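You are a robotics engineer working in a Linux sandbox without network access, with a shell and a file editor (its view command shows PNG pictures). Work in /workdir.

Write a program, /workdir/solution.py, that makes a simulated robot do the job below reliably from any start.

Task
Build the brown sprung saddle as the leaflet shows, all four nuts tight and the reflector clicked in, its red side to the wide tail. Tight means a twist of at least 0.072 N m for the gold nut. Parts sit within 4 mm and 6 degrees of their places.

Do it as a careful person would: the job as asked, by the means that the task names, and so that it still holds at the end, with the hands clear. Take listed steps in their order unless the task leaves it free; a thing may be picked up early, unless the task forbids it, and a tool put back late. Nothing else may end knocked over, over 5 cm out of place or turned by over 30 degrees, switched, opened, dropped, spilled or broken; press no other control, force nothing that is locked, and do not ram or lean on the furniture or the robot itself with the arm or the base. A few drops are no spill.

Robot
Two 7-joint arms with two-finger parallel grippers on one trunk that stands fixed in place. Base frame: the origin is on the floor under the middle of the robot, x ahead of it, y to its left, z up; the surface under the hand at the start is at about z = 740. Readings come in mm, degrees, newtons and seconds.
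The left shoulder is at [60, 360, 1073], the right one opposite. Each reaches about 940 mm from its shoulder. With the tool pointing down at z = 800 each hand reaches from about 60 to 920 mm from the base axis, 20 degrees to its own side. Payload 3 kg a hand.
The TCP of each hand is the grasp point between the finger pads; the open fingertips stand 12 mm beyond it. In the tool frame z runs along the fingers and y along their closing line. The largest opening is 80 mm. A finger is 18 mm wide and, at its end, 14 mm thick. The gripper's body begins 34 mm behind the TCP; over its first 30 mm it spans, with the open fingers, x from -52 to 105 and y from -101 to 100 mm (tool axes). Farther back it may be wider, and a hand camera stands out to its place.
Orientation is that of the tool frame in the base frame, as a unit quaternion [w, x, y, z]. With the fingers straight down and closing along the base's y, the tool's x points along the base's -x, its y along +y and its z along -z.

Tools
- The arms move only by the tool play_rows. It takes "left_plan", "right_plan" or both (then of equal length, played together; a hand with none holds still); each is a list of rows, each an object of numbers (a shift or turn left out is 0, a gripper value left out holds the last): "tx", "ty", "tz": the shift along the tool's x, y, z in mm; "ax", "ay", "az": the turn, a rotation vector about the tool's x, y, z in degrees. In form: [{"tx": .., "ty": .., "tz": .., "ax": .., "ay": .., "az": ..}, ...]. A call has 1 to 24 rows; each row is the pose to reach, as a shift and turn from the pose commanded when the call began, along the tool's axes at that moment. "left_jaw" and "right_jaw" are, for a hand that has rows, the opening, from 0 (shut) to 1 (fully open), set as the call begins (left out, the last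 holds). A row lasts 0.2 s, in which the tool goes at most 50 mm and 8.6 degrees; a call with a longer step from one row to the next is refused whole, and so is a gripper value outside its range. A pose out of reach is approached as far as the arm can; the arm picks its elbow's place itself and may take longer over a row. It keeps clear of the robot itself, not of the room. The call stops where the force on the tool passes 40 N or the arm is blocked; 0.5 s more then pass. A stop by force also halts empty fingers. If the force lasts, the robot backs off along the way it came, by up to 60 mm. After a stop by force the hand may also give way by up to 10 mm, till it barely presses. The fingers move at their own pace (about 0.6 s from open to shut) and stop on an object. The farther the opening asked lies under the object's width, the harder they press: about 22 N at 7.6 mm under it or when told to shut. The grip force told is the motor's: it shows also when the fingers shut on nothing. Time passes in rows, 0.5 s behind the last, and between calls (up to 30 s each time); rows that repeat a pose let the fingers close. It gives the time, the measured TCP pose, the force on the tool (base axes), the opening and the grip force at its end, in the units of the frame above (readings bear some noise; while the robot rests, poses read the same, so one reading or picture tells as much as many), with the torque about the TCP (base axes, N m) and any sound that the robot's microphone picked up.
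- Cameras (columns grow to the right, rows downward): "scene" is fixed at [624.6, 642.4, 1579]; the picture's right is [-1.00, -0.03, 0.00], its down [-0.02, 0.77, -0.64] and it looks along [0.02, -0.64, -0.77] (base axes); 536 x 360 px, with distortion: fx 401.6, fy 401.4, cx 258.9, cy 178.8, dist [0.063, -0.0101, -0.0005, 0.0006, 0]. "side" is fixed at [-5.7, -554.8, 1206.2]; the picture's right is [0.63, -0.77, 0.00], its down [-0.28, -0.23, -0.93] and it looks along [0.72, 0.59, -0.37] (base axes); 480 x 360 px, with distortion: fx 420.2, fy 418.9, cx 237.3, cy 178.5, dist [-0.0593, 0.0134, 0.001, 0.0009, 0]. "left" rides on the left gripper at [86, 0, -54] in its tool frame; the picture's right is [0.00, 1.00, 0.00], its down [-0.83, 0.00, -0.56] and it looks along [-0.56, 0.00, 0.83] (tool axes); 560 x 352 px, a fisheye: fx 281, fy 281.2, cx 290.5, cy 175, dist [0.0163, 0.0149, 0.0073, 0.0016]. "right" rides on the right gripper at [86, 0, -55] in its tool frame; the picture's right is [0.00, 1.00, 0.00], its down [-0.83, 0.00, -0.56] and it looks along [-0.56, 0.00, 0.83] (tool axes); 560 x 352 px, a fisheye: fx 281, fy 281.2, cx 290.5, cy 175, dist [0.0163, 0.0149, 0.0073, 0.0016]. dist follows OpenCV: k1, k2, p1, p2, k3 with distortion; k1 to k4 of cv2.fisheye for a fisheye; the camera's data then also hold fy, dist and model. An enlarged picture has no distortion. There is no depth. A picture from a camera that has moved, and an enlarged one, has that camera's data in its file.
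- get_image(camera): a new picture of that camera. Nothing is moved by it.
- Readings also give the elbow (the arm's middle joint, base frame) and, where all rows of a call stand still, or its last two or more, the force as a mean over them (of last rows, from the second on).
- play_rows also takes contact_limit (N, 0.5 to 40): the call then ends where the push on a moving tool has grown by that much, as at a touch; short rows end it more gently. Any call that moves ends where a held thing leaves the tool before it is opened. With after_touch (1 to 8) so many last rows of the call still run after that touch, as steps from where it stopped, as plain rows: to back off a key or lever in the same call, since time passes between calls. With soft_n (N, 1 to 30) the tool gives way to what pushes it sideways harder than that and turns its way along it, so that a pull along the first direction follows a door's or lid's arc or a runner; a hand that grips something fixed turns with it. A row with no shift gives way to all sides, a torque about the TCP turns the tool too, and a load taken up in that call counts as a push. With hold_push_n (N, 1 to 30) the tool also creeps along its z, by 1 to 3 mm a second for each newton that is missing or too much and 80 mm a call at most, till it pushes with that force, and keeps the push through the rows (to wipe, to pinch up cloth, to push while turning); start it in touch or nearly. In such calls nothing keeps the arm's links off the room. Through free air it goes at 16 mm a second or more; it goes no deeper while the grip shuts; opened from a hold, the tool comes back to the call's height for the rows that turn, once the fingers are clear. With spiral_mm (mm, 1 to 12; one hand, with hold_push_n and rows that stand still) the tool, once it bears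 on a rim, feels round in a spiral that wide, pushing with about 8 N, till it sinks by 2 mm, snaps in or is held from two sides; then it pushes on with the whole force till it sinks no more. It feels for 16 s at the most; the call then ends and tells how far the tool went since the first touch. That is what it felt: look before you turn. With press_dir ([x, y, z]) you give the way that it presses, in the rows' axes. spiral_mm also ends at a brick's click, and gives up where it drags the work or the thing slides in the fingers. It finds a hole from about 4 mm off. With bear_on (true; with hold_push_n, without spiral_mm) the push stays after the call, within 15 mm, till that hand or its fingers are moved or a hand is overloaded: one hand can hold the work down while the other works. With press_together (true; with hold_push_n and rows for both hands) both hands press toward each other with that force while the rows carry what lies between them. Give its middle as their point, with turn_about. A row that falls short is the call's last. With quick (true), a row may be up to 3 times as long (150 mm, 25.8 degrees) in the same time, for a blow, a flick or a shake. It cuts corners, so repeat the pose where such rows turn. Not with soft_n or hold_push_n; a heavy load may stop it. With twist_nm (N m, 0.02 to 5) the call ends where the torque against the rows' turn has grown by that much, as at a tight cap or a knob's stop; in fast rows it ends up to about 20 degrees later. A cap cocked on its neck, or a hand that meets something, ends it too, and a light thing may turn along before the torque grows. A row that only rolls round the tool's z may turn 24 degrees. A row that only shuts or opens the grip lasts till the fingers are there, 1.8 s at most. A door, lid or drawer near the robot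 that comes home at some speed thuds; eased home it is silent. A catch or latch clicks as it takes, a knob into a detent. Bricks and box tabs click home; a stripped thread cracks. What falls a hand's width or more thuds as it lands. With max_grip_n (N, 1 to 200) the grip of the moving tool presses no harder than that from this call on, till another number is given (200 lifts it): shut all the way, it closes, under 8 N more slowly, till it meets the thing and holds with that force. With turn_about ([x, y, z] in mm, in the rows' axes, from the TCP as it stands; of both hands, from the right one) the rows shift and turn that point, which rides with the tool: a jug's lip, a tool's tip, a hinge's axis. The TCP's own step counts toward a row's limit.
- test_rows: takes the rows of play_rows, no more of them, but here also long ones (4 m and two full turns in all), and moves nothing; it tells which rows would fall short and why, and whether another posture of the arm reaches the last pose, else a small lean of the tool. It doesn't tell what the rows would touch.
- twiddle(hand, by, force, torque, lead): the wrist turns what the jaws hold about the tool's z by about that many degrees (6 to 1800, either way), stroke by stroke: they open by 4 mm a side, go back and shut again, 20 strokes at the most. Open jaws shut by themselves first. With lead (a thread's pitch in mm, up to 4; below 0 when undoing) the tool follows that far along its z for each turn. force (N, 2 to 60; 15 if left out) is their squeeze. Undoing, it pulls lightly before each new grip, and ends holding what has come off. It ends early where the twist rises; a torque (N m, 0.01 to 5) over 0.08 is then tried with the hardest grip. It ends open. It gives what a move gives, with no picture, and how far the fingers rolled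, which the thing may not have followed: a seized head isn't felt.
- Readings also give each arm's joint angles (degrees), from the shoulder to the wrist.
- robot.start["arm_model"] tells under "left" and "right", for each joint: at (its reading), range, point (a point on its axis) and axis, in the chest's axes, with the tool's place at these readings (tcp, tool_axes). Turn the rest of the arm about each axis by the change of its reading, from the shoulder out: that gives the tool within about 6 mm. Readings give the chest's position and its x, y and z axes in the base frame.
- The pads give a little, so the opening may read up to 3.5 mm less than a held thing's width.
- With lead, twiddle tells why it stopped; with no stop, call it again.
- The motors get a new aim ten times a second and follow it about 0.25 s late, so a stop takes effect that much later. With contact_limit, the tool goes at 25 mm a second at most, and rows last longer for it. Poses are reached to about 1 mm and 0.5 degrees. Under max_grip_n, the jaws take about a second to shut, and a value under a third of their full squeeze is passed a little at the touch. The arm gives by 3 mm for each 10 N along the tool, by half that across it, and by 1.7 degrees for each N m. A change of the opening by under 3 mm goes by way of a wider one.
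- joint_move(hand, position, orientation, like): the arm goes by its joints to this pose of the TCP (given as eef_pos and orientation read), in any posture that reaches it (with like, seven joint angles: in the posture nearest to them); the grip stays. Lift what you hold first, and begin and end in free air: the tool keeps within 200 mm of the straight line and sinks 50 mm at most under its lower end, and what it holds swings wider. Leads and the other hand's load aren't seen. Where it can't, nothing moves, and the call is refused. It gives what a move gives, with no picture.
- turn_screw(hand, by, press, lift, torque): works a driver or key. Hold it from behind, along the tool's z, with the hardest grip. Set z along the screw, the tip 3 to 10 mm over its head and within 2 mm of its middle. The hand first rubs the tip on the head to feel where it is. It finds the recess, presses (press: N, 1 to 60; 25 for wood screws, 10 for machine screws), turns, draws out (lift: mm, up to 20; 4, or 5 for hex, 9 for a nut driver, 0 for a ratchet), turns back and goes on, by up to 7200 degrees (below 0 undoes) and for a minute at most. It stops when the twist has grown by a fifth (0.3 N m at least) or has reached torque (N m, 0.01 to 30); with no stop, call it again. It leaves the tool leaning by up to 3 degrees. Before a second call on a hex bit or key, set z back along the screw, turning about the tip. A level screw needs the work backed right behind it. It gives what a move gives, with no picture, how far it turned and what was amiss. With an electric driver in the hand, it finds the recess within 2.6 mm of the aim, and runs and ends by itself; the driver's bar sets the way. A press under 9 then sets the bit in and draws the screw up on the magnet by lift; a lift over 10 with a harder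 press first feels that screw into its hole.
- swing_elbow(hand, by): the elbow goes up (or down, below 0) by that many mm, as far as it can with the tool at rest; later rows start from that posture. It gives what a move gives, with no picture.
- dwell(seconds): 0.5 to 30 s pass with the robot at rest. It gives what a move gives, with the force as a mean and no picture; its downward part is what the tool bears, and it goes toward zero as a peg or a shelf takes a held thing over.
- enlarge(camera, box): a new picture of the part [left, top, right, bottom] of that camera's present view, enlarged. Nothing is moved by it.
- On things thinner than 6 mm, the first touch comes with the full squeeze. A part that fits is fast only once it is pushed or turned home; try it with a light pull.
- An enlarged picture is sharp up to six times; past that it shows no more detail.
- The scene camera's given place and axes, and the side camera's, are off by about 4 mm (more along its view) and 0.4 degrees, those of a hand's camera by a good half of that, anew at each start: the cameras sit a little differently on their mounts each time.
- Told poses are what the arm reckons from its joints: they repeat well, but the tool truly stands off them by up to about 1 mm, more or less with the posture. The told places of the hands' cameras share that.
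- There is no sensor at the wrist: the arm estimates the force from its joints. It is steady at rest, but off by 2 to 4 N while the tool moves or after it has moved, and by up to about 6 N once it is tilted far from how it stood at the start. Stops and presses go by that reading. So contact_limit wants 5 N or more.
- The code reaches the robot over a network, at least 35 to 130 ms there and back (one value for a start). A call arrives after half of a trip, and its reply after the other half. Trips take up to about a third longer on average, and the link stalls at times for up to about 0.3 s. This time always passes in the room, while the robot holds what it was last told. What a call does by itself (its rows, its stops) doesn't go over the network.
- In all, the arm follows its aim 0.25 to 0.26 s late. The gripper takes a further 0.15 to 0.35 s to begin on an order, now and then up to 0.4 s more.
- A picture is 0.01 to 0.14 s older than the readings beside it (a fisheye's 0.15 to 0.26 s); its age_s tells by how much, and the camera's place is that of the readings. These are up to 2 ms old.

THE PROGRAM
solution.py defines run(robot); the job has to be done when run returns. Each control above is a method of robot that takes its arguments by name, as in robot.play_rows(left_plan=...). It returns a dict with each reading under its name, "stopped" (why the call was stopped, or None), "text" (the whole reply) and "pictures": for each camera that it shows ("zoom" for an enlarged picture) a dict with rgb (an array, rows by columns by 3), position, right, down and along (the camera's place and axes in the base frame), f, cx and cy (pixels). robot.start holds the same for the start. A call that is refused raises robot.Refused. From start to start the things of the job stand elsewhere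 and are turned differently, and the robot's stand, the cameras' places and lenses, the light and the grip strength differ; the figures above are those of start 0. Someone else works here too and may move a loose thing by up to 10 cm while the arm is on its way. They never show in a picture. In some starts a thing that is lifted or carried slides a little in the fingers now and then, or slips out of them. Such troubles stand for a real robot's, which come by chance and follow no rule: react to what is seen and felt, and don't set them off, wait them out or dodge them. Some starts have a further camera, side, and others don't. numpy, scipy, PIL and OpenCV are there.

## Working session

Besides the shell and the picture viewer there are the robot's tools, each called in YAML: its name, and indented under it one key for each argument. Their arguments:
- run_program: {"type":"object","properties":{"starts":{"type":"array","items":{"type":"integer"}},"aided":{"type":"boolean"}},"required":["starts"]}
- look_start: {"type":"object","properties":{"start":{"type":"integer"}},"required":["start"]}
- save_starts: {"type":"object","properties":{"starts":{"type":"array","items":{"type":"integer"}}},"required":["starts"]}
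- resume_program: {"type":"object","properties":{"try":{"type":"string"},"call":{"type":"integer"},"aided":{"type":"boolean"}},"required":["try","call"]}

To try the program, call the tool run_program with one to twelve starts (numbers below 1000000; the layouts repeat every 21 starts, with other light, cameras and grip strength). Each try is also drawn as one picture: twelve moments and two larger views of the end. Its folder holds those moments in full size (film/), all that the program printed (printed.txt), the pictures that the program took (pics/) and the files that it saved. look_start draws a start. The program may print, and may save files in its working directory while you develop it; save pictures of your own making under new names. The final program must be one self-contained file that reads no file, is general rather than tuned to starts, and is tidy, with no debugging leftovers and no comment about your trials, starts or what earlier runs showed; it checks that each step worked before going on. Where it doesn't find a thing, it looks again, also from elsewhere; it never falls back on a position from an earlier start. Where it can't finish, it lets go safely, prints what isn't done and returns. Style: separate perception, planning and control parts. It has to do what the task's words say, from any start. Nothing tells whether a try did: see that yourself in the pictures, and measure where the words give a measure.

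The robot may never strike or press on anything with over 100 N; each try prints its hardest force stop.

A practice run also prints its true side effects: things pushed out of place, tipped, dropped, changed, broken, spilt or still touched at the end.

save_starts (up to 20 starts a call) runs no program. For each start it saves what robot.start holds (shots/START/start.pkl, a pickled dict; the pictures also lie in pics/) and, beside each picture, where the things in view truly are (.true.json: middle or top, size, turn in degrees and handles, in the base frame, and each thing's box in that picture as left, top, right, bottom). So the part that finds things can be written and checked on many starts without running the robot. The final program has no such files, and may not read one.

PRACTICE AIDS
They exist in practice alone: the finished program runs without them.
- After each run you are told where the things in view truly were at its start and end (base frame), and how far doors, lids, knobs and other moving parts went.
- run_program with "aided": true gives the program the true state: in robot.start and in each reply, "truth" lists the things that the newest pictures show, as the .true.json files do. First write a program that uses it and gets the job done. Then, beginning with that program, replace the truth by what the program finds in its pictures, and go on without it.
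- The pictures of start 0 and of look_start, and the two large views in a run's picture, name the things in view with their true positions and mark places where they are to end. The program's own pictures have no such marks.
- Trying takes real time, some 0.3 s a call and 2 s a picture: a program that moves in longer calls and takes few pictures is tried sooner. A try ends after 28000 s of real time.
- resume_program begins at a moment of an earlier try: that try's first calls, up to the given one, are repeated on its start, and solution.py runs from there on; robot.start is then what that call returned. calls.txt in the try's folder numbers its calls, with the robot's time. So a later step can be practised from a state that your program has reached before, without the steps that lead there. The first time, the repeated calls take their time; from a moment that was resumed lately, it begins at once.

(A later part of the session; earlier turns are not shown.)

```bash
cd /workdir; cat src/26_find.py
```

```text
class Chart:
    """The views laid over a piece of the ground: how yellow, dark, shiny and red each place looks."""

    HEIGHT, CELL = 14.0, 2

    def __init__(self, views, ground, centre, half, screens):
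        self.corner = np.round(centre[:2] - half)
        points = np.zeros((4 * int(half[0] / 2), 4 * int(half[1] / 2), 3))
        points[..., :2] = np.moveaxis(np.indices(points.shape[:2]), 0, -1) + self.corner
        points[..., 2] = ground.under(points) + self.HEIGHT
        self.points, coarse = points[1::self.CELL, 1::self.CELL], points[2::4, 2::4]
        sums, self.weight = dict.fromkeys((YELLOW, DARK, SHINY, RED), 0), np.zeros(self.points.shape[:2], np.float32)
        for view in views:
            seen = view.sees(coarse.reshape(-1, 3), screens).reshape(coarse.shape[:2]).astype(np.uint8)
            steep = unit(view.eye - coarse)[..., 2] ** 6 * view.f[0] / np.linalg.norm(view.eye - coarse, axis=-1)
            weight = cv2.resize(cv2.erode(seen, disc(1)) * steep, self.weight.shape[::-1], interpolation=cv2.INTER_NEAREST)
            pixels = cv2.resize(view.pixels(self.points.reshape(-1, 3)).reshape(*weight.shape, 2), points.shape[1::-1])
            blur = max(0.5, 0.4 * view.f[0] / (view.eye[2] - points[0, 0, 2]))
            self.weight += weight
            for look, amount in self._looks(view.sample(pixels, blur)).items():
                sums[look] = sums[look] + weight * amount
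        self.looks = {look: (total / np.maximum(self.weight, 1e-6)).astype(np.float32) for look, total in sums.items()}

    def _looks(self, rgb):
        def shrunk(values):
            return cv2.resize(values, self.weight.shape[::-1], interpolation=cv2.INTER_AREA)

        light = np.log(rgb[..., 1] + 15)
        yellow = shrunk(np.clip((yellowness(rgb) - 0.26) / 0.15, 0, 1))
        dark = np.clip((cv2.morphologyEx(shrunk(light), cv2.MORPH_BLACKHAT, disc(13)) - 0.3) / 0.35, 0, 1)
        dark = np.maximum(dark * np.clip((0.2 - shrunk(yellowness(rgb))) / 0.08, 0, 1),
                          shrunk(np.clip((redness(rgb) - 0.35) / 0.1, 0, 1)))  # the reflector's red face goes with its body
        tinted = np.clip((np.abs(rgb[..., 0] - rgb[..., 2]) / (rgb[..., 0] + rgb[..., 2] + 20) - 0.15) / 0.1, 0, 1)
        ridges = np.clip(cv2.morphologyEx(light, cv2.MORPH_TOPHAT, disc(3)) / 0.3 - 0.2, 0, 1)
        shine = cv2.dilate(shrunk(ridges), disc(1)) * (1 - cv2.dilate(shrunk(tinted), disc(1)))
        red = shrunk(np.clip((redness(rgb) - 0.12) / 0.1, 0, 1)) * (1 - yellow)
        return {YELLOW: yellow, DARK: dark, SHINY: shine, RED: red}

    def erase(self, things, margin, looks=(YELLOW, DARK, SHINY)):
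        """Wipes out what the things themselves put on the chart."""
        blank = Relief(self.corner, np.zeros(np.array(self.weight.shape) * self.CELL))
        covered = blank.with_things(things).under(self.points, margin) > 0
        for look in looks:
            self.looks[look][covered] = 0

    def peaks(self, look, stencils, apart, least, most):
        """The best matches of the stencils: the place of each, and its score for every stencil."""
        scores = np.array([cv2.filter2D(self.looks[look], -1, s, borderType=cv2.BORDER_REPLICATE) for s in stencils])
        best, found = scores.max(0) * (self.weight > 0), []
        while len(found) < most and best.max() > least:
            i, j = np.unravel_index(best.argmax(), best.shape)
            found.append((self.points[i, j] - self.HEIGHT * UP, scores[:, i, j]))
            cv2.circle(best, (int(j), int(i)), int(apart / self.CELL), 0, -1)
        return found


def stencil(inside, band, weight=1):
    """A filter that gives the mean over the cells inside, less the weighted mean over a band round them."""
    inside = inside.astype(np.uint8)
    around = cv2.dilate(inside, disc(band + 1)) - cv2.dilate(inside, disc(1))
    return (inside / inside.sum() - weight * around / around.sum()).astype(np.float32)


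def top_view(shape, at):
    """Which cells of a chart the shape covers when it stands at the chart's middle."""
    half = 2 * int(0.5 * np.linalg.norm(shape.corners(), axis=1).max() + 8)
    return Relief(np.full(2, -half), np.full((2 * half + 1,) * 2, -99.0)).with_things([(shape, at)]).heights[::2, ::2] > -99


@functools.lru_cache(maxsize=None)
def lies_of(kind):
    """The ways in which a kind may lie, as (number of its rest, pose, stencil)."""
    lies = [(k, spin(turn) @ rest) for k, rest in enumerate(kind.rests)
            for turn in range(0, 360, 15 if not kind.turns else 30 if abs(rest[2, 2]) < 0.5 else 360)]
    return [(k, lie, stencil(top_view(kind.bulk, lie), 3, 2 if kind.look == YELLOW else 1)) for k, lie in lies]


def best_views(views, point, screens, most=3):
    """The views that show a point best, from different places."""
    probes = point + np.vstack([ring(12, 10, 6), 15 * UP])
    worth = [view.sees(probes, screens).mean() ** 2 * view.f[0] / np.linalg.norm(view.eye - point) for view in views]
    chosen = []
    for k in np.argsort(worth)[::-1]:
        if worth[k] > 0.1 * max(worth) and all(np.linalg.norm(views[k].eye - other.eye) > 15 for other in chosen):
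            chosen.append(views[k])
    return chosen[:most]


def fit_part(kind, guess, views, screens, shift, tilt, turn):
    """Fits a part that may be off the guess by about so many mm and degrees."""
    shift = np.broadcast_to(shift, 3)
    reach = 2.4 * max(shift.max(), np.radians(max(tilt, 0 if kind.turns else turn)) * kind.radius / 2)
    fit = fit_shape(kind.shape, guess, views, [*shift, tilt, tilt, turn], reach, screens)
    return Part(kind, fit.at, kind.support(fit))


def refit(part, views, screens, move=np.eye(4)):
    return fit_part(part.kind, part.at @ move, views, screens, 2.5, part.kind.wobble / 2, part.kind.whirl / 2)


def polished(part, views, screens):
    """The best fit near a part's pose."""
    for _ in range(2):
        part = max([part] + [refit(part, views, screens, echo) for echo in part.kind.echoes], key=lambda fit: fit.support)
    return facing(part, views, screens)


def facing(part, views, screens=()):
    """The part, turned round if it is the reflector and the views show its red side on the other face."""
    votes = 0
    for view, side in itertools.product(views if part.kind is REFLECTOR else (), (-1, 1)):
        points = carry(part.at, block((5.5 * side,), (-16, -8, 0, 8, 16), (0, 6, 12)))
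        points = points[view.sees(points, screens)]
        if len(points) and side * part.at[:3, 0] @ unit(view.eye - points[0]) > 0.15:
            votes -= side * np.sign(redness(view.sample(view.pixels(points)[None], 1)) - 0.2).sum()
    return part if votes >= 0 else Part(part.kind, part.at @ spin(180), part.support)


def is_seated(part, seat):
    askew = angle(part.at[:3, 2], seat[:3, 2]) if part.kind.turns else twist_between(part.at, seat)
    return part.support > part.kind.doubtful and distance(part.at, seat) < 3.5 and askew < 5


def guesses(kind, place, scores, eye):
    """The poses worth trying for a kind whose stencils scored so at a place that was charted from this eye."""
    lies, found, sight = lies_of(kind), [], (eye - place) / (eye - place)[2] - UP
    for rest in range(len(kind.rests)):
        ranked = sorted((k for k, lie in enumerate(lies) if lie[0] == rest), key=lambda k: -scores[k])
        if scores[ranked[0]] > kind.runner_up * scores.max():
            found += [lies[ranked[0]][1] @ variant for variant in kind.variants(rest)]
    return [shifted(lie, place + sight * (lie[2, 3] - Chart.HEIGHT)) for lie in found]


def identify(kinds, place, scores, views, screens):
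    """The part among the kinds that best explains the views of a place."""
    tries = [fit_part(kind, guess, views, screens, (4, 4, 5), kind.wobble, kind.whirl)
             for kind, score in zip(kinds, scores) for guess in guesses(kind, place, score, views[0].eye)]
    tries.sort(key=lambda part: -part.support)
    return max((refit(part, views, screens) for part in tries[:3]), key=lambda part: part.support)


def spot_parts(scene, views, centre, half, hunches=(), decoys=()):
    """The loose parts that the views show within a rectangle; a hunch stands unless a better part is found in its place."""
    built = [(part.kind.bulk, scene.saddle @ part.at) for part in scene.fitted]
    screens = scene.furniture()[1:] + built
    chart = Chart(views, scene.ground, centre, np.asarray(half), screens + [(WORK_BOARD, scene.board), (STUDS_SHAPE, scene.saddle)])
    chart.erase(built, 6)
    chart.erase([(Shape(6).wire(RIM.wires[:, :3], 12), scene.saddle), (STUDS_SHAPE, scene.saddle)], 2, (DARK, SHINY))
    chart.erase([(JIG_POSTS, scene.board)], 5, [DARK])
    for decoy in decoys:
        chart.erase([(decoy.kind.bulk, decoy.at)], 6, [decoy.kind.look])
    found = []
    for group in ([LARGE_CAP, SMALL_CAP], [RAIL], [WIDE_SPRING, SLIM_SPRING], [NUT], [REFLECTOR]):
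        kinds = [kind for kind in group if scene.missing(kind)]
        if not kinds:
            continue
        stencils = [[lie[2] for lie in lies_of(kind)] for kind in kinds]
        most = sum(scene.missing(kind) for kind in kinds) + kinds[0].false_peaks
        for place, scores in chart.peaks(kinds[0].look, sum(stencils, []), 1.8 * kinds[0].radius, kinds[0].faintest, most):
            near = best_views(views, place, screens)
            if not near:
                continue
            place[2] = (place[2] + scene.fixtures.under(place, 4)) / 2 if kinds != [NUT] else scene.fixtures.under(place, 8)
            part = identify(kinds, place, np.split(scores, len(kinds)), near, screens + [(p.kind.bulk, p.at) for p in found])
            part.score = scores.max()
            if part.support > part.kind.doubtful and all(distance(part.at, other.at) > 14 for other in found):
                found.append(part)
                chart.erase([(part.kind.bulk, part.at)], 9)
    for hunch in hunches:
        rivals = [part for part in found if distance(part.at, hunch.at) < 14]
        if hunch.support > max([hunch.kind.doubtful] + [part.support for part in rivals]):
            found = [part for part in found if part not in rivals] + [hunch]
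    return [facing(part, views, screens) for part in found]


def find_saddle(views, table):
    """The saddle's pose by its brown rim, or None."""
    ground = Relief(np.array([200, -500]), np.full((900, 1000), table - TABLE - 6))
    chart = Chart(views, ground, np.array([650, 0]), np.array([400, 450]), ())
    turns = [spin(turn) for turn in range(0, 360, 15)]
    rim = Shape(6).wire(RIM.wires[:, :3], 10)
    fits = []
    for place, scores in chart.peaks(RED, [stencil(top_view(rim, turn), 5) for turn in turns], 60, 0.1, 2):
        for flip in (spin(0), spin(180)):
            guess = pose([*place[:2], table - TABLE]) @ turns[scores.argmax()] @ flip
            fits.append(fit_shape(RIM, guess, views, [10, 10, 4, 0.3, 0.3, 8], 30, tolerance=2))
    best = max(fits, key=lambda fit: fit.support, default=None)
    return pose((*best.at[:2, 3], table - TABLE)) @ spin(heading(best.at[:3, 0])) if best and best.support > 0.2 else None


def find_leaflet(views, board):
    """The leaflet's pose, searched for beyond the saddle, or None."""
    starts = itertools.product((200, 260, 320), (-120, -40, 40, 120), (-12, 12))
    fits = [fit_shape(LEAFLET, board @ pose((x, y, TABLE), (0, 0, turn)), views, [25, 30, 2, 0.3, 0.3, 7], 60,
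                      [(SHELL, board)], 2) for x, y, turn in starts]
    best = max(fits, key=lambda fit: fit.support)
    return best.at if best.support > 0.3 else None


def find_mount(views):
    """The camera's true pose on the hand, from views of the open fingers told in the tool's frame."""
    fit = fit_shape(pads_shape(WIDEST), pose(MOUNT[:3, 3]), views, [2.5, 2.5, 2.5, 0.2, 0.2, 0.2], 8, tolerance=0.12)
    return Fit(pose(MOUNT[:3, 3]) @ inverse(fit.at) @ MOUNT, fit.weights)


def near_or_far(fitted, guess, others):
    """The narrow fit about a guess, unless a wide one about any of the other guesses turns out clearly better."""
    near = fitted(guess, False)
    wide = sorted((fitted(other, True) for other in others), key=lambda fit: -fit.support)
    far = max((fitted(fit.at, False) for fit in wide[:2]), key=lambda fit: fit.support)
    return far if far.support > 1.15 * near.support else near


def fit_saddle(scene, views, play=4):
    """The saddle's pose by its studs and socket; it may have shifted in its jig by a few times the play since it was seen."""
    screens = [(SHELL, scene.saddle), *scene.parts()]

    def fitted(guess, wide):
        shift, rise, turn = (play, play / 2.5, 0.7 * play) if wide else (1.5, 0.7, 0.5)
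        return fit_shape(STUDS_SHAPE, guess, views, [shift, shift, rise, 0.05, 0.05, turn], 2.5 * shift, screens)

    last = shifted(scene.saddle, (scene.board - scene.saddle)[2, 3] * UP)
    moves = np.vstack([np.zeros(3), ring(play, 0, 4), ring(2.2 * play, 0, 8)])
    return near_or_far(fitted, last, [shifted(last, move) for move in moves])


def fit_held(held, views):
    """The pose of the part in the fingers, where it may have slid or swivelled, from views told in the tool's frame."""
    def fitted(guess, wide):
        freedom = [4, 0.6, 4, 3, 6, 3] if wide else [1.5, 0.3, 1.5, 0.7, 2, 0.7]
        return fit_shape(held.kind.shape.before_dark, guess, views, freedom, 2.5 * freedom[0])

    moves = [pose((x, 0, z)) for x in both_ways(7) for z in (0, 7, 14)] + [pose((0, 0, z)) for z in (-7, 20)]
    moves += [pose((0, 0, z), (0, swivel, 0)) for z in (0, 10) for swivel in (-14, 14)]
    fit = near_or_far(fitted, held.at, [move @ held.at for move in moves])
    return facing(Part(held.kind, fit.at, fit.support), views)


def fit_placed(kind, guess, views, screens, rises=(0,)):
    """A part that has been left at a pose on the saddle, or so much higher; the saddle may have shifted under it."""
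    def fitted(at, wide):
        return fit_part(kind, at, views, screens, *(((4, 4, 3), 5, 10) if wide else ((1.5, 1.5, 1), 1, 4)))

    return near_or_far(fitted, guess, [shifted(guess, rise * UP) for rise in rises])
```

```bash
cd /workdir; cat src/30_plan.py
```

```text
# ======================================================================================================================
# Planning
# ======================================================================================================================

GAPE = 12.0  # how much wider than a part the fingers open round it
CRUISE = 12.0  # the room that a travelling hand keeps under itself
NUT_GAPE, FIRST_STROKE = 22.0, 120  # the opening with which the fingers turn back round a nut; the stroke that starts it
NEVER = 1e3  # the cost of what cannot be done


def raised(T, by):
    return shifted(T, by * UP)


def screwed(degrees):
    """How a nut moves when it is turned clockwise."""
    return pose((0, 0, -PITCH * degrees / 360), (0, 0, -degrees))


def gripped(reading, width, excess=0.5):
    """Whether the fingers read as they do when shut on something of that width."""
    return -3.5 < reading - width < excess


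class Reach:
    """Which tool poses suit one arm."""

    LONGEST, HAND, OFFSET, TURN = 716.0, 206.8, 88.0, 145.0

    def __init__(self, shoulder):
        self.shoulder = shoulder
        self.side = np.sign(shoulder[1])
        self.parking = pose(shoulder + (340, 90 * self.side, 40)) @ DOWN
        self.other_parking = self.parking[:2, 3] * (1, -1)

    def wrist(self, tools):
        axes = tools[..., :3, 2]
        tops = tools[..., :3, 3] - self.HAND * axes
        inward = self.shoulder - tops
        return tops + self.OFFSET * unit(inward - axes * (inward * axes).sum(-1, keepdims=True))

    def stretch(self, tools):
        return np.linalg.norm(self.wrist(tools) - self.shoulder, axis=-1)

    def turn(self, tools):
        """The tool's turn about the vertical: the middle of the wrist's range there, and how far it is from that."""
        A, out = tools @ DOWN, self.wrist(tools) - self.shoulder
        middle = np.degrees(np.arctan2(out[..., 1], out[..., 0])) - 45 * self.side
        return middle, wrapped(np.degrees(np.arctan2(A[..., 1, 0] - A[..., 0, 1], A[..., 0, 0] + A[..., 1, 1])) - middle)

    def strain(self, tools):
        stretch, turn = self.stretch(tools), np.abs(self.turn(tools)[1])
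        cost = (np.maximum(stretch - 685, 0) / 15) ** 2 + 2 * np.maximum(stretch - 711, 0) + (np.maximum(turn - 100, 0) / 35) ** 2
        cost += (np.maximum(340 - stretch, 0) / 25) ** 2
        cost += np.maximum(270 - np.linalg.norm(tools[..., :2, 3] - self.other_parking, axis=-1), 0) / 25
        return np.where((stretch > self.LONGEST) | (turn > self.TURN), NEVER, cost)

    def effort(self, start, tools):
        """The cost of turning the hand from the start to each pose."""
        return np.abs(sum(self.turn(tools)) - sum(self.turn(start))) / 120

    def pulled_in(self, tool, longest=LONGEST):
        """The pose, moved toward the shoulder as far as it takes to reach it."""
        for _ in range(3):
            inward = unit((self.shoulder - self.wrist(tool)) * (1, 1, 0))
            tool = shifted(tool, inward * max(0.0, self.stretch(tool) - longest))
        return tool

    def path(self, start, goal, step, turn_step=8.0):
        """Poses along a straight line, turning the way that keeps the wrist within its range."""
        turns = [sum(self.turn(T)) for T in (start, goal)]
        leans = [rotvec(T @ DOWN @ spin(-turn)) for T, turn in zip((start, goal), turns)]
        swept = np.hypot(turns[1] - turns[0], np.linalg.norm(leans[1] - leans[0]))
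        count = max(1, int(np.ceil(max(distance(start, goal) / step, swept / turn_step))))
        while True:
            poses = [pose(start[:3, 3] + s * (goal - start)[:3, 3], leans[0] + s * (leans[1] - leans[0]))
                     @ spin(turns[0] + s * (turns[1] - turns[0])) @ DOWN for s in np.linspace(0, 1, count + 1)]
            if all(twist_between(a, b) < turn_step + 0.3 for a, b in zip(poses, poses[1:])):
                return poses[1:]
            count += 1


def skin(corners, spacing):
    """Points over the faces of a six-sided body, given as two rectangles of four corners."""
    grid = np.reshape(corners, (2, 2, 2, 3))
    for axis in range(3):
        count = int(np.ceil(np.linalg.norm(np.diff(grid, axis=axis), axis=-1).max() / spacing)) + 1
        grid = np.linspace(grid.take(0, axis), grid.take(1, axis), count, axis=axis)
    outer = np.ones(grid.shape[:3], bool)
    outer[1:-1, 1:-1, 1:-1] = False
    return grid[outer]


@functools.lru_cache(maxsize=None)
def hand_points(inner, outer):
    """Points on the pads, and on the rest of the hand, for fingers that sweep between two openings."""
    pad, shank = finger_blocks(inner, outer)
    pad, shank = skin(pad, 4.5), skin(shank, 9)
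    return (np.vstack([pad, pad * (1, -1, 1)]),
            np.vstack([shank, shank * (1, -1, 1)] + [skin(body, 12) for body in PALM]))


def gap_under(tools, points, relief, within):
    placed = np.float32(points) @ np.float32(tools[:, :3, :3]).swapaxes(1, 2) + np.float32(tools[:, None, :3, 3])
    return (placed[..., 2] - relief.under(placed, within)).min(1)


def headroom(reach, tools, relief, inner, outer, berth=0, held=None):
    """How far each tool pose could sink before the hand, what it holds or the forearm came too near anything."""
    tools = np.reshape(tools, (-1, 4, 4))
    pads, rest = hand_points(round(inner), round(outer))
    gaps = [gap_under(tools, pads, relief, 2 + berth) - 1, gap_under(tools, rest, relief, 5 + berth) - 3]
    if held is not None:
        gaps.append(gap_under(tools, carry(held.at, held.kind.bulk.corners()), relief, 5 + berth) - 2)
    wrists, underside = reach.wrist(tools), np.vstack([-UP, ring(0.75, -0.66, 6)])
    balls = [(tools[:, :3, 3] - back * tools[:, :3, 2], radius) for back, radius in ((150, 62), (reach.HAND, 58))]
    balls += [(wrists + length * unit(reach.shoulder - wrists), 58) for length in (0, 70, 140, 210)]
    for centres, radius in balls:
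        points = centres[:, None] + radius * underside
        gaps.append((points[..., 2] - relief.under(points, 20)).min(1))
    return np.min(gaps, axis=0)


def lacking(arm, tools, relief):
    """How much higher each pose has to be for the arm to travel there."""
    return CRUISE - headroom(arm.reach, tools, relief, arm.width if arm.held else 0, WIDEST, 4, arm.held)


def aloft(arm, tool, relief, at_least=0.0):
    """The lowest pose over this one that the arm may travel to."""
    return raised(tool, max(at_least, lacking(arm, tool, relief)[0] + 0.5))


def plan_route(arm, goal, relief):
    """The corners of a free way to the goal: up as far as needed, across and down."""
    poses = np.array([arm.aim] + arm.reach.path(arm.aim, goal, 8, 4))
    lacks = lacking(arm, poses, relief)
    if lacks.max() < 2:
        return [goal]
    level = (poses[:, 2, 3] + lacks).max() + 8
    corners = [arm.reach.pulled_in(raised(T, level - T[2, 3])) for T in (arm.aim, goal) if T[2, 3] < level]
    return corners + [goal]


def distaste(tools, shunned):
    """The cost of each tool pose for being like those that have come to nothing."""
    costs = np.zeros(len(tools))
    for failed in shunned:
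        alike = np.einsum("nij,ij->n", tools[:, :3, :3], failed[:3, :3]) > 2.8
        costs += 5 * (alike & (np.linalg.norm(tools[:, :3, 3] - failed[:3, 3], axis=1) < 25))
    return costs


def pose_costs(arm, tools, widths, relief, shunned=(), steepest=0.22):
    """The cost of standing at each tool pose round a part of that width, with room to open the fingers."""
    widths = np.broadcast_to(widths, len(tools))
    costs = arm.reach.strain(tools) + arm.reach.effort(arm.aim, tools) + distaste(tools, shunned)
    costs += NEVER * ((tools[:, 2, 2] > -0.6) | (np.abs(tools[:, 2, 1]) > steepest)) + 12 * np.abs(tools[:, 2, 1])
    for width in np.unique(widths):
        left = np.flatnonzero((costs < NEVER) & (widths == width))
        for berth, cost in ((-2, NEVER), (0, 15), (2, 2.2), (4, 0.7)):
            if len(left):
                tight = headroom(arm.reach, tools[left], relief, width + 2, width + GAPE, berth) < 0
                costs[left[tight]] += cost
                left = left[~tight]
    return costs


def setting_costs(arm, kind, place, relief):
    """For each grip of a kind, the cost of setting the part down at a place with it, or of taking it up there."""
    costs = pose_costs(arm, place @ kind.grips, kind.widths, relief)
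    return np.tile(costs.reshape(kind.turns, -1).min(0), kind.turns) if kind.turns else costs


class Pick:
    """A way to pick a part up, for its seat or else for a spare place on the board."""

    def __init__(self, arm, at, tool, grip, width, cost, spare):
        self.arm, self.at, self.tool, self.grip, self.width, self.cost, self.spare = arm, at, tool, grip, width, cost, spare
        self.excess = twist_between(tool, at @ grip) / 4  # how much wider the part is to fingers that come at it askew
        self.opening = width + self.excess + GAPE


def spare_places(scene, kind, relief, most=4):
    """Poses in which a part of this kind can rest on free places of the board, the roomiest first."""
    level = scene.board[2, 3] + BOARD
    room = cv2.distanceTransform((np.abs(relief.heights - level) < 3).astype(np.uint8), cv2.DIST_L2, 3)
    places = []
    for _ in range(most):
        i, j = np.unravel_index(room.argmax(), room.shape)
        if room[i, j] > kind.radius + 12:
            places += [pose([*(relief.corner + (i, j)), level]) @ spin(turn) @ kind.rests[rest] for rest in kind.stands
                       for turn in range(0, 360, 360 if kind.turns and rest == 0 else 30)]
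        cv2.circle(room, (int(j), int(i)), 90, 0, -1)
    return places


def takings(arms, part, relief, shunned, skews):
    """The arm, the part's pose, the tool's poses and their costs, for each way of going for a part."""
    kind, found = part.kind, []
    for arm, at, skew in itertools.product(arms, kind.aliases(part.at), skews):
        tools = at @ kind.grips @ pose((0, 0, 6), skew) @ pose((0, 0, -6))
        costs = pose_costs(arm, tools, kind.widths + np.linalg.norm(skew) / 4, relief, shunned, kind.steepest)
        if costs.min() < NEVER:
            found.append((arm, at, tools, costs + kind.costs + 1.5 * arm.parked + np.linalg.norm(skew) / 4))
    return found


def plan_pick(arms, scene, part, seat, shunned):
    """The cheapest way to pick the part up so that it can go on to its seat, at once or after a new grip; or None."""
    kind, relief, round_seat = part.kind, scene.relief(part), scene.relief_for(seat)
    ways = takings(arms, part, relief, shunned, [(0, 0, 0)])
    if min((costs.min() for *_, costs in ways), default=NEVER) > 6:
        ways += takings(arms, part, relief, shunned, kind.skews)
    if not ways:
        return None

    def cheapest(onward, spare):
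        picks = [Pick(arm, at, tools[k], kind.grips[k], kind.widths[k], total[k], spare) for arm, at, tools, costs in ways
                 for total in [costs + onward[arm]] for k in [total.argmin()]]
        return min(picks, key=lambda pick: pick.cost)

    seating = {arm: setting_costs(arm, kind, scene.saddle @ seat, round_seat) + kind.costs for arm in arms}
    best = cheapest(seating, None)
    for spare in spare_places(scene, kind, relief) if best.cost > 9 else ():
        there = {arm: setting_costs(arm, kind, spare, relief) for arm in arms}
        second = min((there[arm] + kind.costs + seating[arm]).min() for arm in arms)
        if second < NEVER or distance(spare, part.at) > 60:
            best = min(best, cheapest({arm: there[arm] + min(second, 40) + 3 for arm in arms}, spare), key=lambda pick: pick.cost)
    return best if best.cost < NEVER else None


class Drag:
    """A way to slide a part along with one fingertip, which is either hooked into its bore or stands behind it."""

    def __init__(self, arm, opening, hooked, tool, shift, cost):
        self.arm, self.opening, self.hooked, self.tool, self.shift, self.cost = arm, opening, hooked, tool, shift, cost


def slides(arms, part, relief):
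    """For each way in which a part can slide to where it can be gripped, the best shift and its cost."""
    place, corners = part.at[:3, 3], carry(part.at, part.kind.bulk.corners())
    ceiling = np.maximum(corners[:, 2], relief.under(corners, 2)) + 3
    for way in ring(1, 0, 12):
        ends = []
        for length in range(5, 121, 5):
            if (relief.under(corners + length * way) > ceiling).any():
                break
            if length % 30 == 0:
                fall = min(0.0, relief.under(place + length * way, 7) - relief.under(place, 7))
                there = Part(part.kind, shifted(part.at, length * way + fall * UP))
                ends += [(length * way, costs.min() + length / 40) for *_, costs in takings(arms, there, relief, (), [(0, 0, 0)])]
        if ends:
            yield min(ends, key=lambda end: end[1])


def fingertip_poses(part, way, opening, hooked, choices):
    """Tool poses with the lowest corner of a pad in the part's bore or behind the part.

    Each choice gives the tool's turn, lean and roll, and how far behind the part and how high its corner is to be.
    """
    tools, corners = np.tile(pose(), (len(choices), 1, 1)), part.kind.bulk.corners()
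    tools[:, :3, :3] = Rotation.from_euler("ZYX", choices[:, :3], degrees=True).as_matrix() @ DOWN[:3, :3]
    tips = np.c_[-np.sign(choices[:, 1:3]) * (9, opening / 2 + 14), np.full(len(choices), FINGERTIP)]
    if hooked:
        places = carry(part.at, (0, 0, corners[:, 2].max() - 2)) + way
    else:
        corners = corners @ part.at[:3, :3].T
        heights = np.minimum(corners[:, 2].min() + choices[:, 4], corners[:, 2].max() - 5)
        places = part.at[:3, 3] + np.outer((corners @ way).min() - choices[:, 3], way) + np.outer(heights, UP)
    tools[:, :3, 3] = places - np.einsum("nij,nj->ni", tools[:, :3, :3], tips)
    return tools


def best_fingertip_poses(reach, part, way, opening, hooked, relief):
    """The roomiest poses from which a fingertip can take a part along a way, and their costs."""
    random, low, high = np.random.default_rng(0), np.array([-180, -45, -40, 3, 2]), np.array([180, 45, 40, 12, 14])
    choices = random.uniform(low, high, (20000, 5))
    for spread in (6, 3, 0):
        tools = fingertip_poses(part, way, opening, hooked, choices)
        slope = np.abs(tools[:, 2, :2]).min(1)  # a corner that sinks into the bore holds there if its steep side goes first
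        holds = (tools[:, :3, 2] @ way < -0.25) & (slope > 0.15) if hooked else True
        kept = np.flatnonzero((reach.strain(tools) < NEVER) & holds)[:1000]
        if not len(kept):
            return tools[:0], np.zeros(0)
        rooms = np.array([headroom(reach, tools[kept], relief, opening, opening, berth) for berth in (-2, 2)])
        costs = (reach.strain(tools[kept]) / 3 - 2 * np.minimum(rooms[0], 2) - np.clip(rooms[1], -12, 0) / 4
                 - 15 * hooked * np.minimum(slope[kept], 0.4))
        best = np.argsort(costs)[:30]
        parents = choices[kept[best]]
        choices = np.vstack([parents, np.clip(np.tile(parents, (15, 1)) + random.normal(0, spread, (15 * len(best), 5)), low, high)])
    best = best[rooms[0, best] > -2]
    return tools[kept[best]], costs[best]


def plan_drag(arms, scene, part, shunned):
    """The best way to slide a part that no hand can grip to a place where one can, or toward it; or None."""
    relief, shares, drags = scene.relief(part), np.linspace(0, 1, 7), []
    starts = {False: scene.relief()} | ({True: relief} if part.kind.turns and part.at[2, 2] > 0.8 else {})
    ends = sorted(slides(arms, part, relief), key=lambda end: end[1])[:5]
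    for (shift, last), arm, opening, hooked in itertools.product(ends, arms, (0, WIDEST), starts):
        tools, costs = best_fingertip_poses(arm.reach, part, unit(shift), opening, hooked, starts[hooked])
        if len(tools):
            way = np.array([shifted(tools, share * shift) for share in shares])
            free = headroom(arm.reach, way, relief, opening, opening, -2).reshape(way.shape[:2]) > -2
            got = shares[np.cumprod(free & (arm.reach.strain(way) < NEVER), axis=0).sum(0) - 1]
            costs = costs + last + distaste(tools, shunned) + 20 * (1 - got)
            drags += [Drag(arm, opening, hooked, tool, share * shift, cost) for tool, share, cost in zip(tools, got, costs)
                      if np.linalg.norm(share * shift) > 14]
    return min(drags, key=lambda drag: drag.cost, default=None)


def plan_setting(arm, place, relief, any_turn, sweep=0):
    """The turn of the held part, about its axis, with which to set it down at a place; or None.

    With a sweep, the hand is to have room for turning the part on by so many degrees.
    """
    turns = np.arange(0, 360, 10) if any_turn else np.zeros(1)
    tools = np.array([place @ spin(turn) @ inverse(arm.held.at) for turn in turns])
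    each = np.minimum(pose_costs(arm, tools, arm.width + 1, relief), pose_costs(arm, raised(tools, 3), arm.width - 1, relief) + 8)
    costs = each + sum(np.minimum(np.roll(each, k), 3) / 2 for k in range(1, sweep // 10 + 1))
    return spin(turns[costs.argmin()]) if costs.min() < NEVER else None


def seating_pose(held, planned, place):
    """The tool's pose that puts the held part at a place; a round part keeps the turn that the planned pose gives it."""
    if held.kind.turns:
        now = planned @ held.at
        place = pose(place[:3, 3], (swing(now[:3, 2], place[:3, 2]) @ now)[:3, :3])
    return place @ inverse(held.at)


def hidden_share(eyes, points, relief):
    """For each eye, the share of the points that the relief hides from it."""
    rays = points + (eyes[:, None] - points) * np.linspace(0.08, 0.9, 40)[:, None, None, None]
    return (relief.under(rays) > rays[..., 2]).any(0).mean(1)


def plan_vantage(arm, target, radius, relief, shunned=()):
    """Two poses side by side from which the hand's camera sees the target well, and their cost."""
    sideways = np.cross(unit((target - arm.reach.shoulder) * (1, 1, 0)), UP)
    options = list(itertools.product(range(0, 360, 20), (0, 15, 30), (105, 140, 180, 230), (-45, 0, 45)))
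    pairs = np.array([[pose(target, lean * sideways) @ spin(turn) @ DOWN @ pose((0, aside + half, -depth))
                       for half in (-50, 50)] for turn, lean, depth, aside in options])
    costs = np.array([lean / 12 + depth / 50 + abs(aside) / 60 for _, lean, depth, aside in options])
    probes = target + np.vstack([ring(radius, 0, 6), 0 * UP])
    for tools in pairs.swapaxes(0, 1):
        costs += arm.reach.strain(tools) / 2 + arm.reach.effort(arm.aim, tools) / 2 + NEVER * (lacking(arm, tools, relief) > 0)
        costs += 6 * hidden_share((tools @ MOUNT)[:, :3, 3], probes, relief)
        for used in shunned:
            costs += 2 * (np.linalg.norm((tools @ MOUNT)[:, :3, 3] - (used @ MOUNT)[:3, 3], axis=1) < 70)
    return sorted(pairs[costs.argmin()], key=lambda tool: distance(tool, arm.aim)), costs.min()


def plan_sighting(arm, scene, tool, least_rise, targets):
    """Two poses, over a tool pose and to both sides of it, from which the hand's camera has a clear view of some places."""
    relief, marks, options = scene.relief(), np.vstack([target + ring(12, 0, 8) for target in targets]), []
    screens, ahead = scene.screens(), unit(np.cross(tool[:3, 1], UP))
    for along_, extra in itertools.product(both_ways(25), (0, 20, 45)):
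        sides = [shifted(tool, along_ * ahead + aside * tool[:3, 1]) for aside in (-25, 25)]
        rise = max(least_rise, lacking(arm, sides + [tool], relief).max() + 0.5) + extra
        sides = [arm.reach.pulled_in(raised(side, rise)) for side in sides]
        cost = (abs(along_) + extra) / 100
        for side in sides:
            view = View(side @ MOUNT, arm.camera, arm.screens(side))
            slope = unit(view.eye - marks.mean(0))[2]
            cost += 1.5 * (1 - view.sees(marks, screens).mean()) + 3 * max(0.0, 0.45 - slope) + arm.reach.strain(side) / 50
        options.append((cost, sides))
    return sorted(min(options, key=lambda option: option[0])[1], key=lambda side: distance(side, arm.aim))


class Strokes:
    """A run of equal strokes that turn a nut clockwise, each from the same grip."""

    def __init__(self, arm, grip, sweep, upright, cost):
        self.arm, self.grip, self.sweep, self.upright, self.cost = arm, grip, sweep, upright, cost
        self.total = sweep if sweep % 60 else min(720, 6 * sweep)  # a short stroke leaves the flats elsewhere


def plan_strokes(arms, scene, nut, shunned):
    """The best strokes for a nut on its stud, with room for it to come down meanwhile; or None."""
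    turns, options, relief = np.arange(0, -360, -5), [], scene.relief(nut)
    descent = np.clip(nut.at[2, 3] - NUT_SEAT, 0, 2 * PITCH)
    for arm, lean, (height, shallow) in itertools.product(arms, both_ways(7, 14, 21), ((-1.5, 0), (0, 1.2))):
        grips_ = np.array([grip_pose(turn, lean, height) for turn in turns])
        tools = scene.saddle @ nut.at @ grips_
        costs = arm.reach.strain(tools) + distaste(tools, shunned)
        costs += NEVER * (headroom(arm.reach, tools, relief, 14, NUT_GAPE) < descent)
        for first, sweep in itertools.product(range(0, len(turns), 12), (30, 60, 120, 180)):
            worst = np.roll(costs, -first)[:sweep // 5 + 1].max()
            cost = worst + 240 / sweep + 4 * (sweep < 60) + shallow + abs(lean) / 5 + 2 * arm.parked + arm.reach.effort(arm.aim, tools[first]) / 3
            options.append(Strokes(arm, grips_[first], sweep, lean == 0, cost))
    best = min(options, key=lambda strokes: strokes.cost)
    return best if best.cost < NEVER else None


def survey_poses(reach, board, round_):
    """Poses from which one arm looks over its half of the work place; each round looks from elsewhere."""
    rounds = [[(-190, 230, 210, 0), (-60, 250, 210, 0), (70, 210, 210, 0)],
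              [(120, 70, 230, 80), (110, 300, 200, 80), (-110, 320, 200, 80), (-120, 40, 230, 80)],
              [(-230, 60, 250, 0), (-150, 400, 230, 0), (60, 400, 230, 0), (130, 60, 260, 0)]]
    return [reach.pulled_in(board @ pose((x, reach.side * y, z), (0, 0, -reach.side * turn)) @ DOWN, 700)
            for x, y, z, turn in rounds[round_ % len(rounds)]]
```

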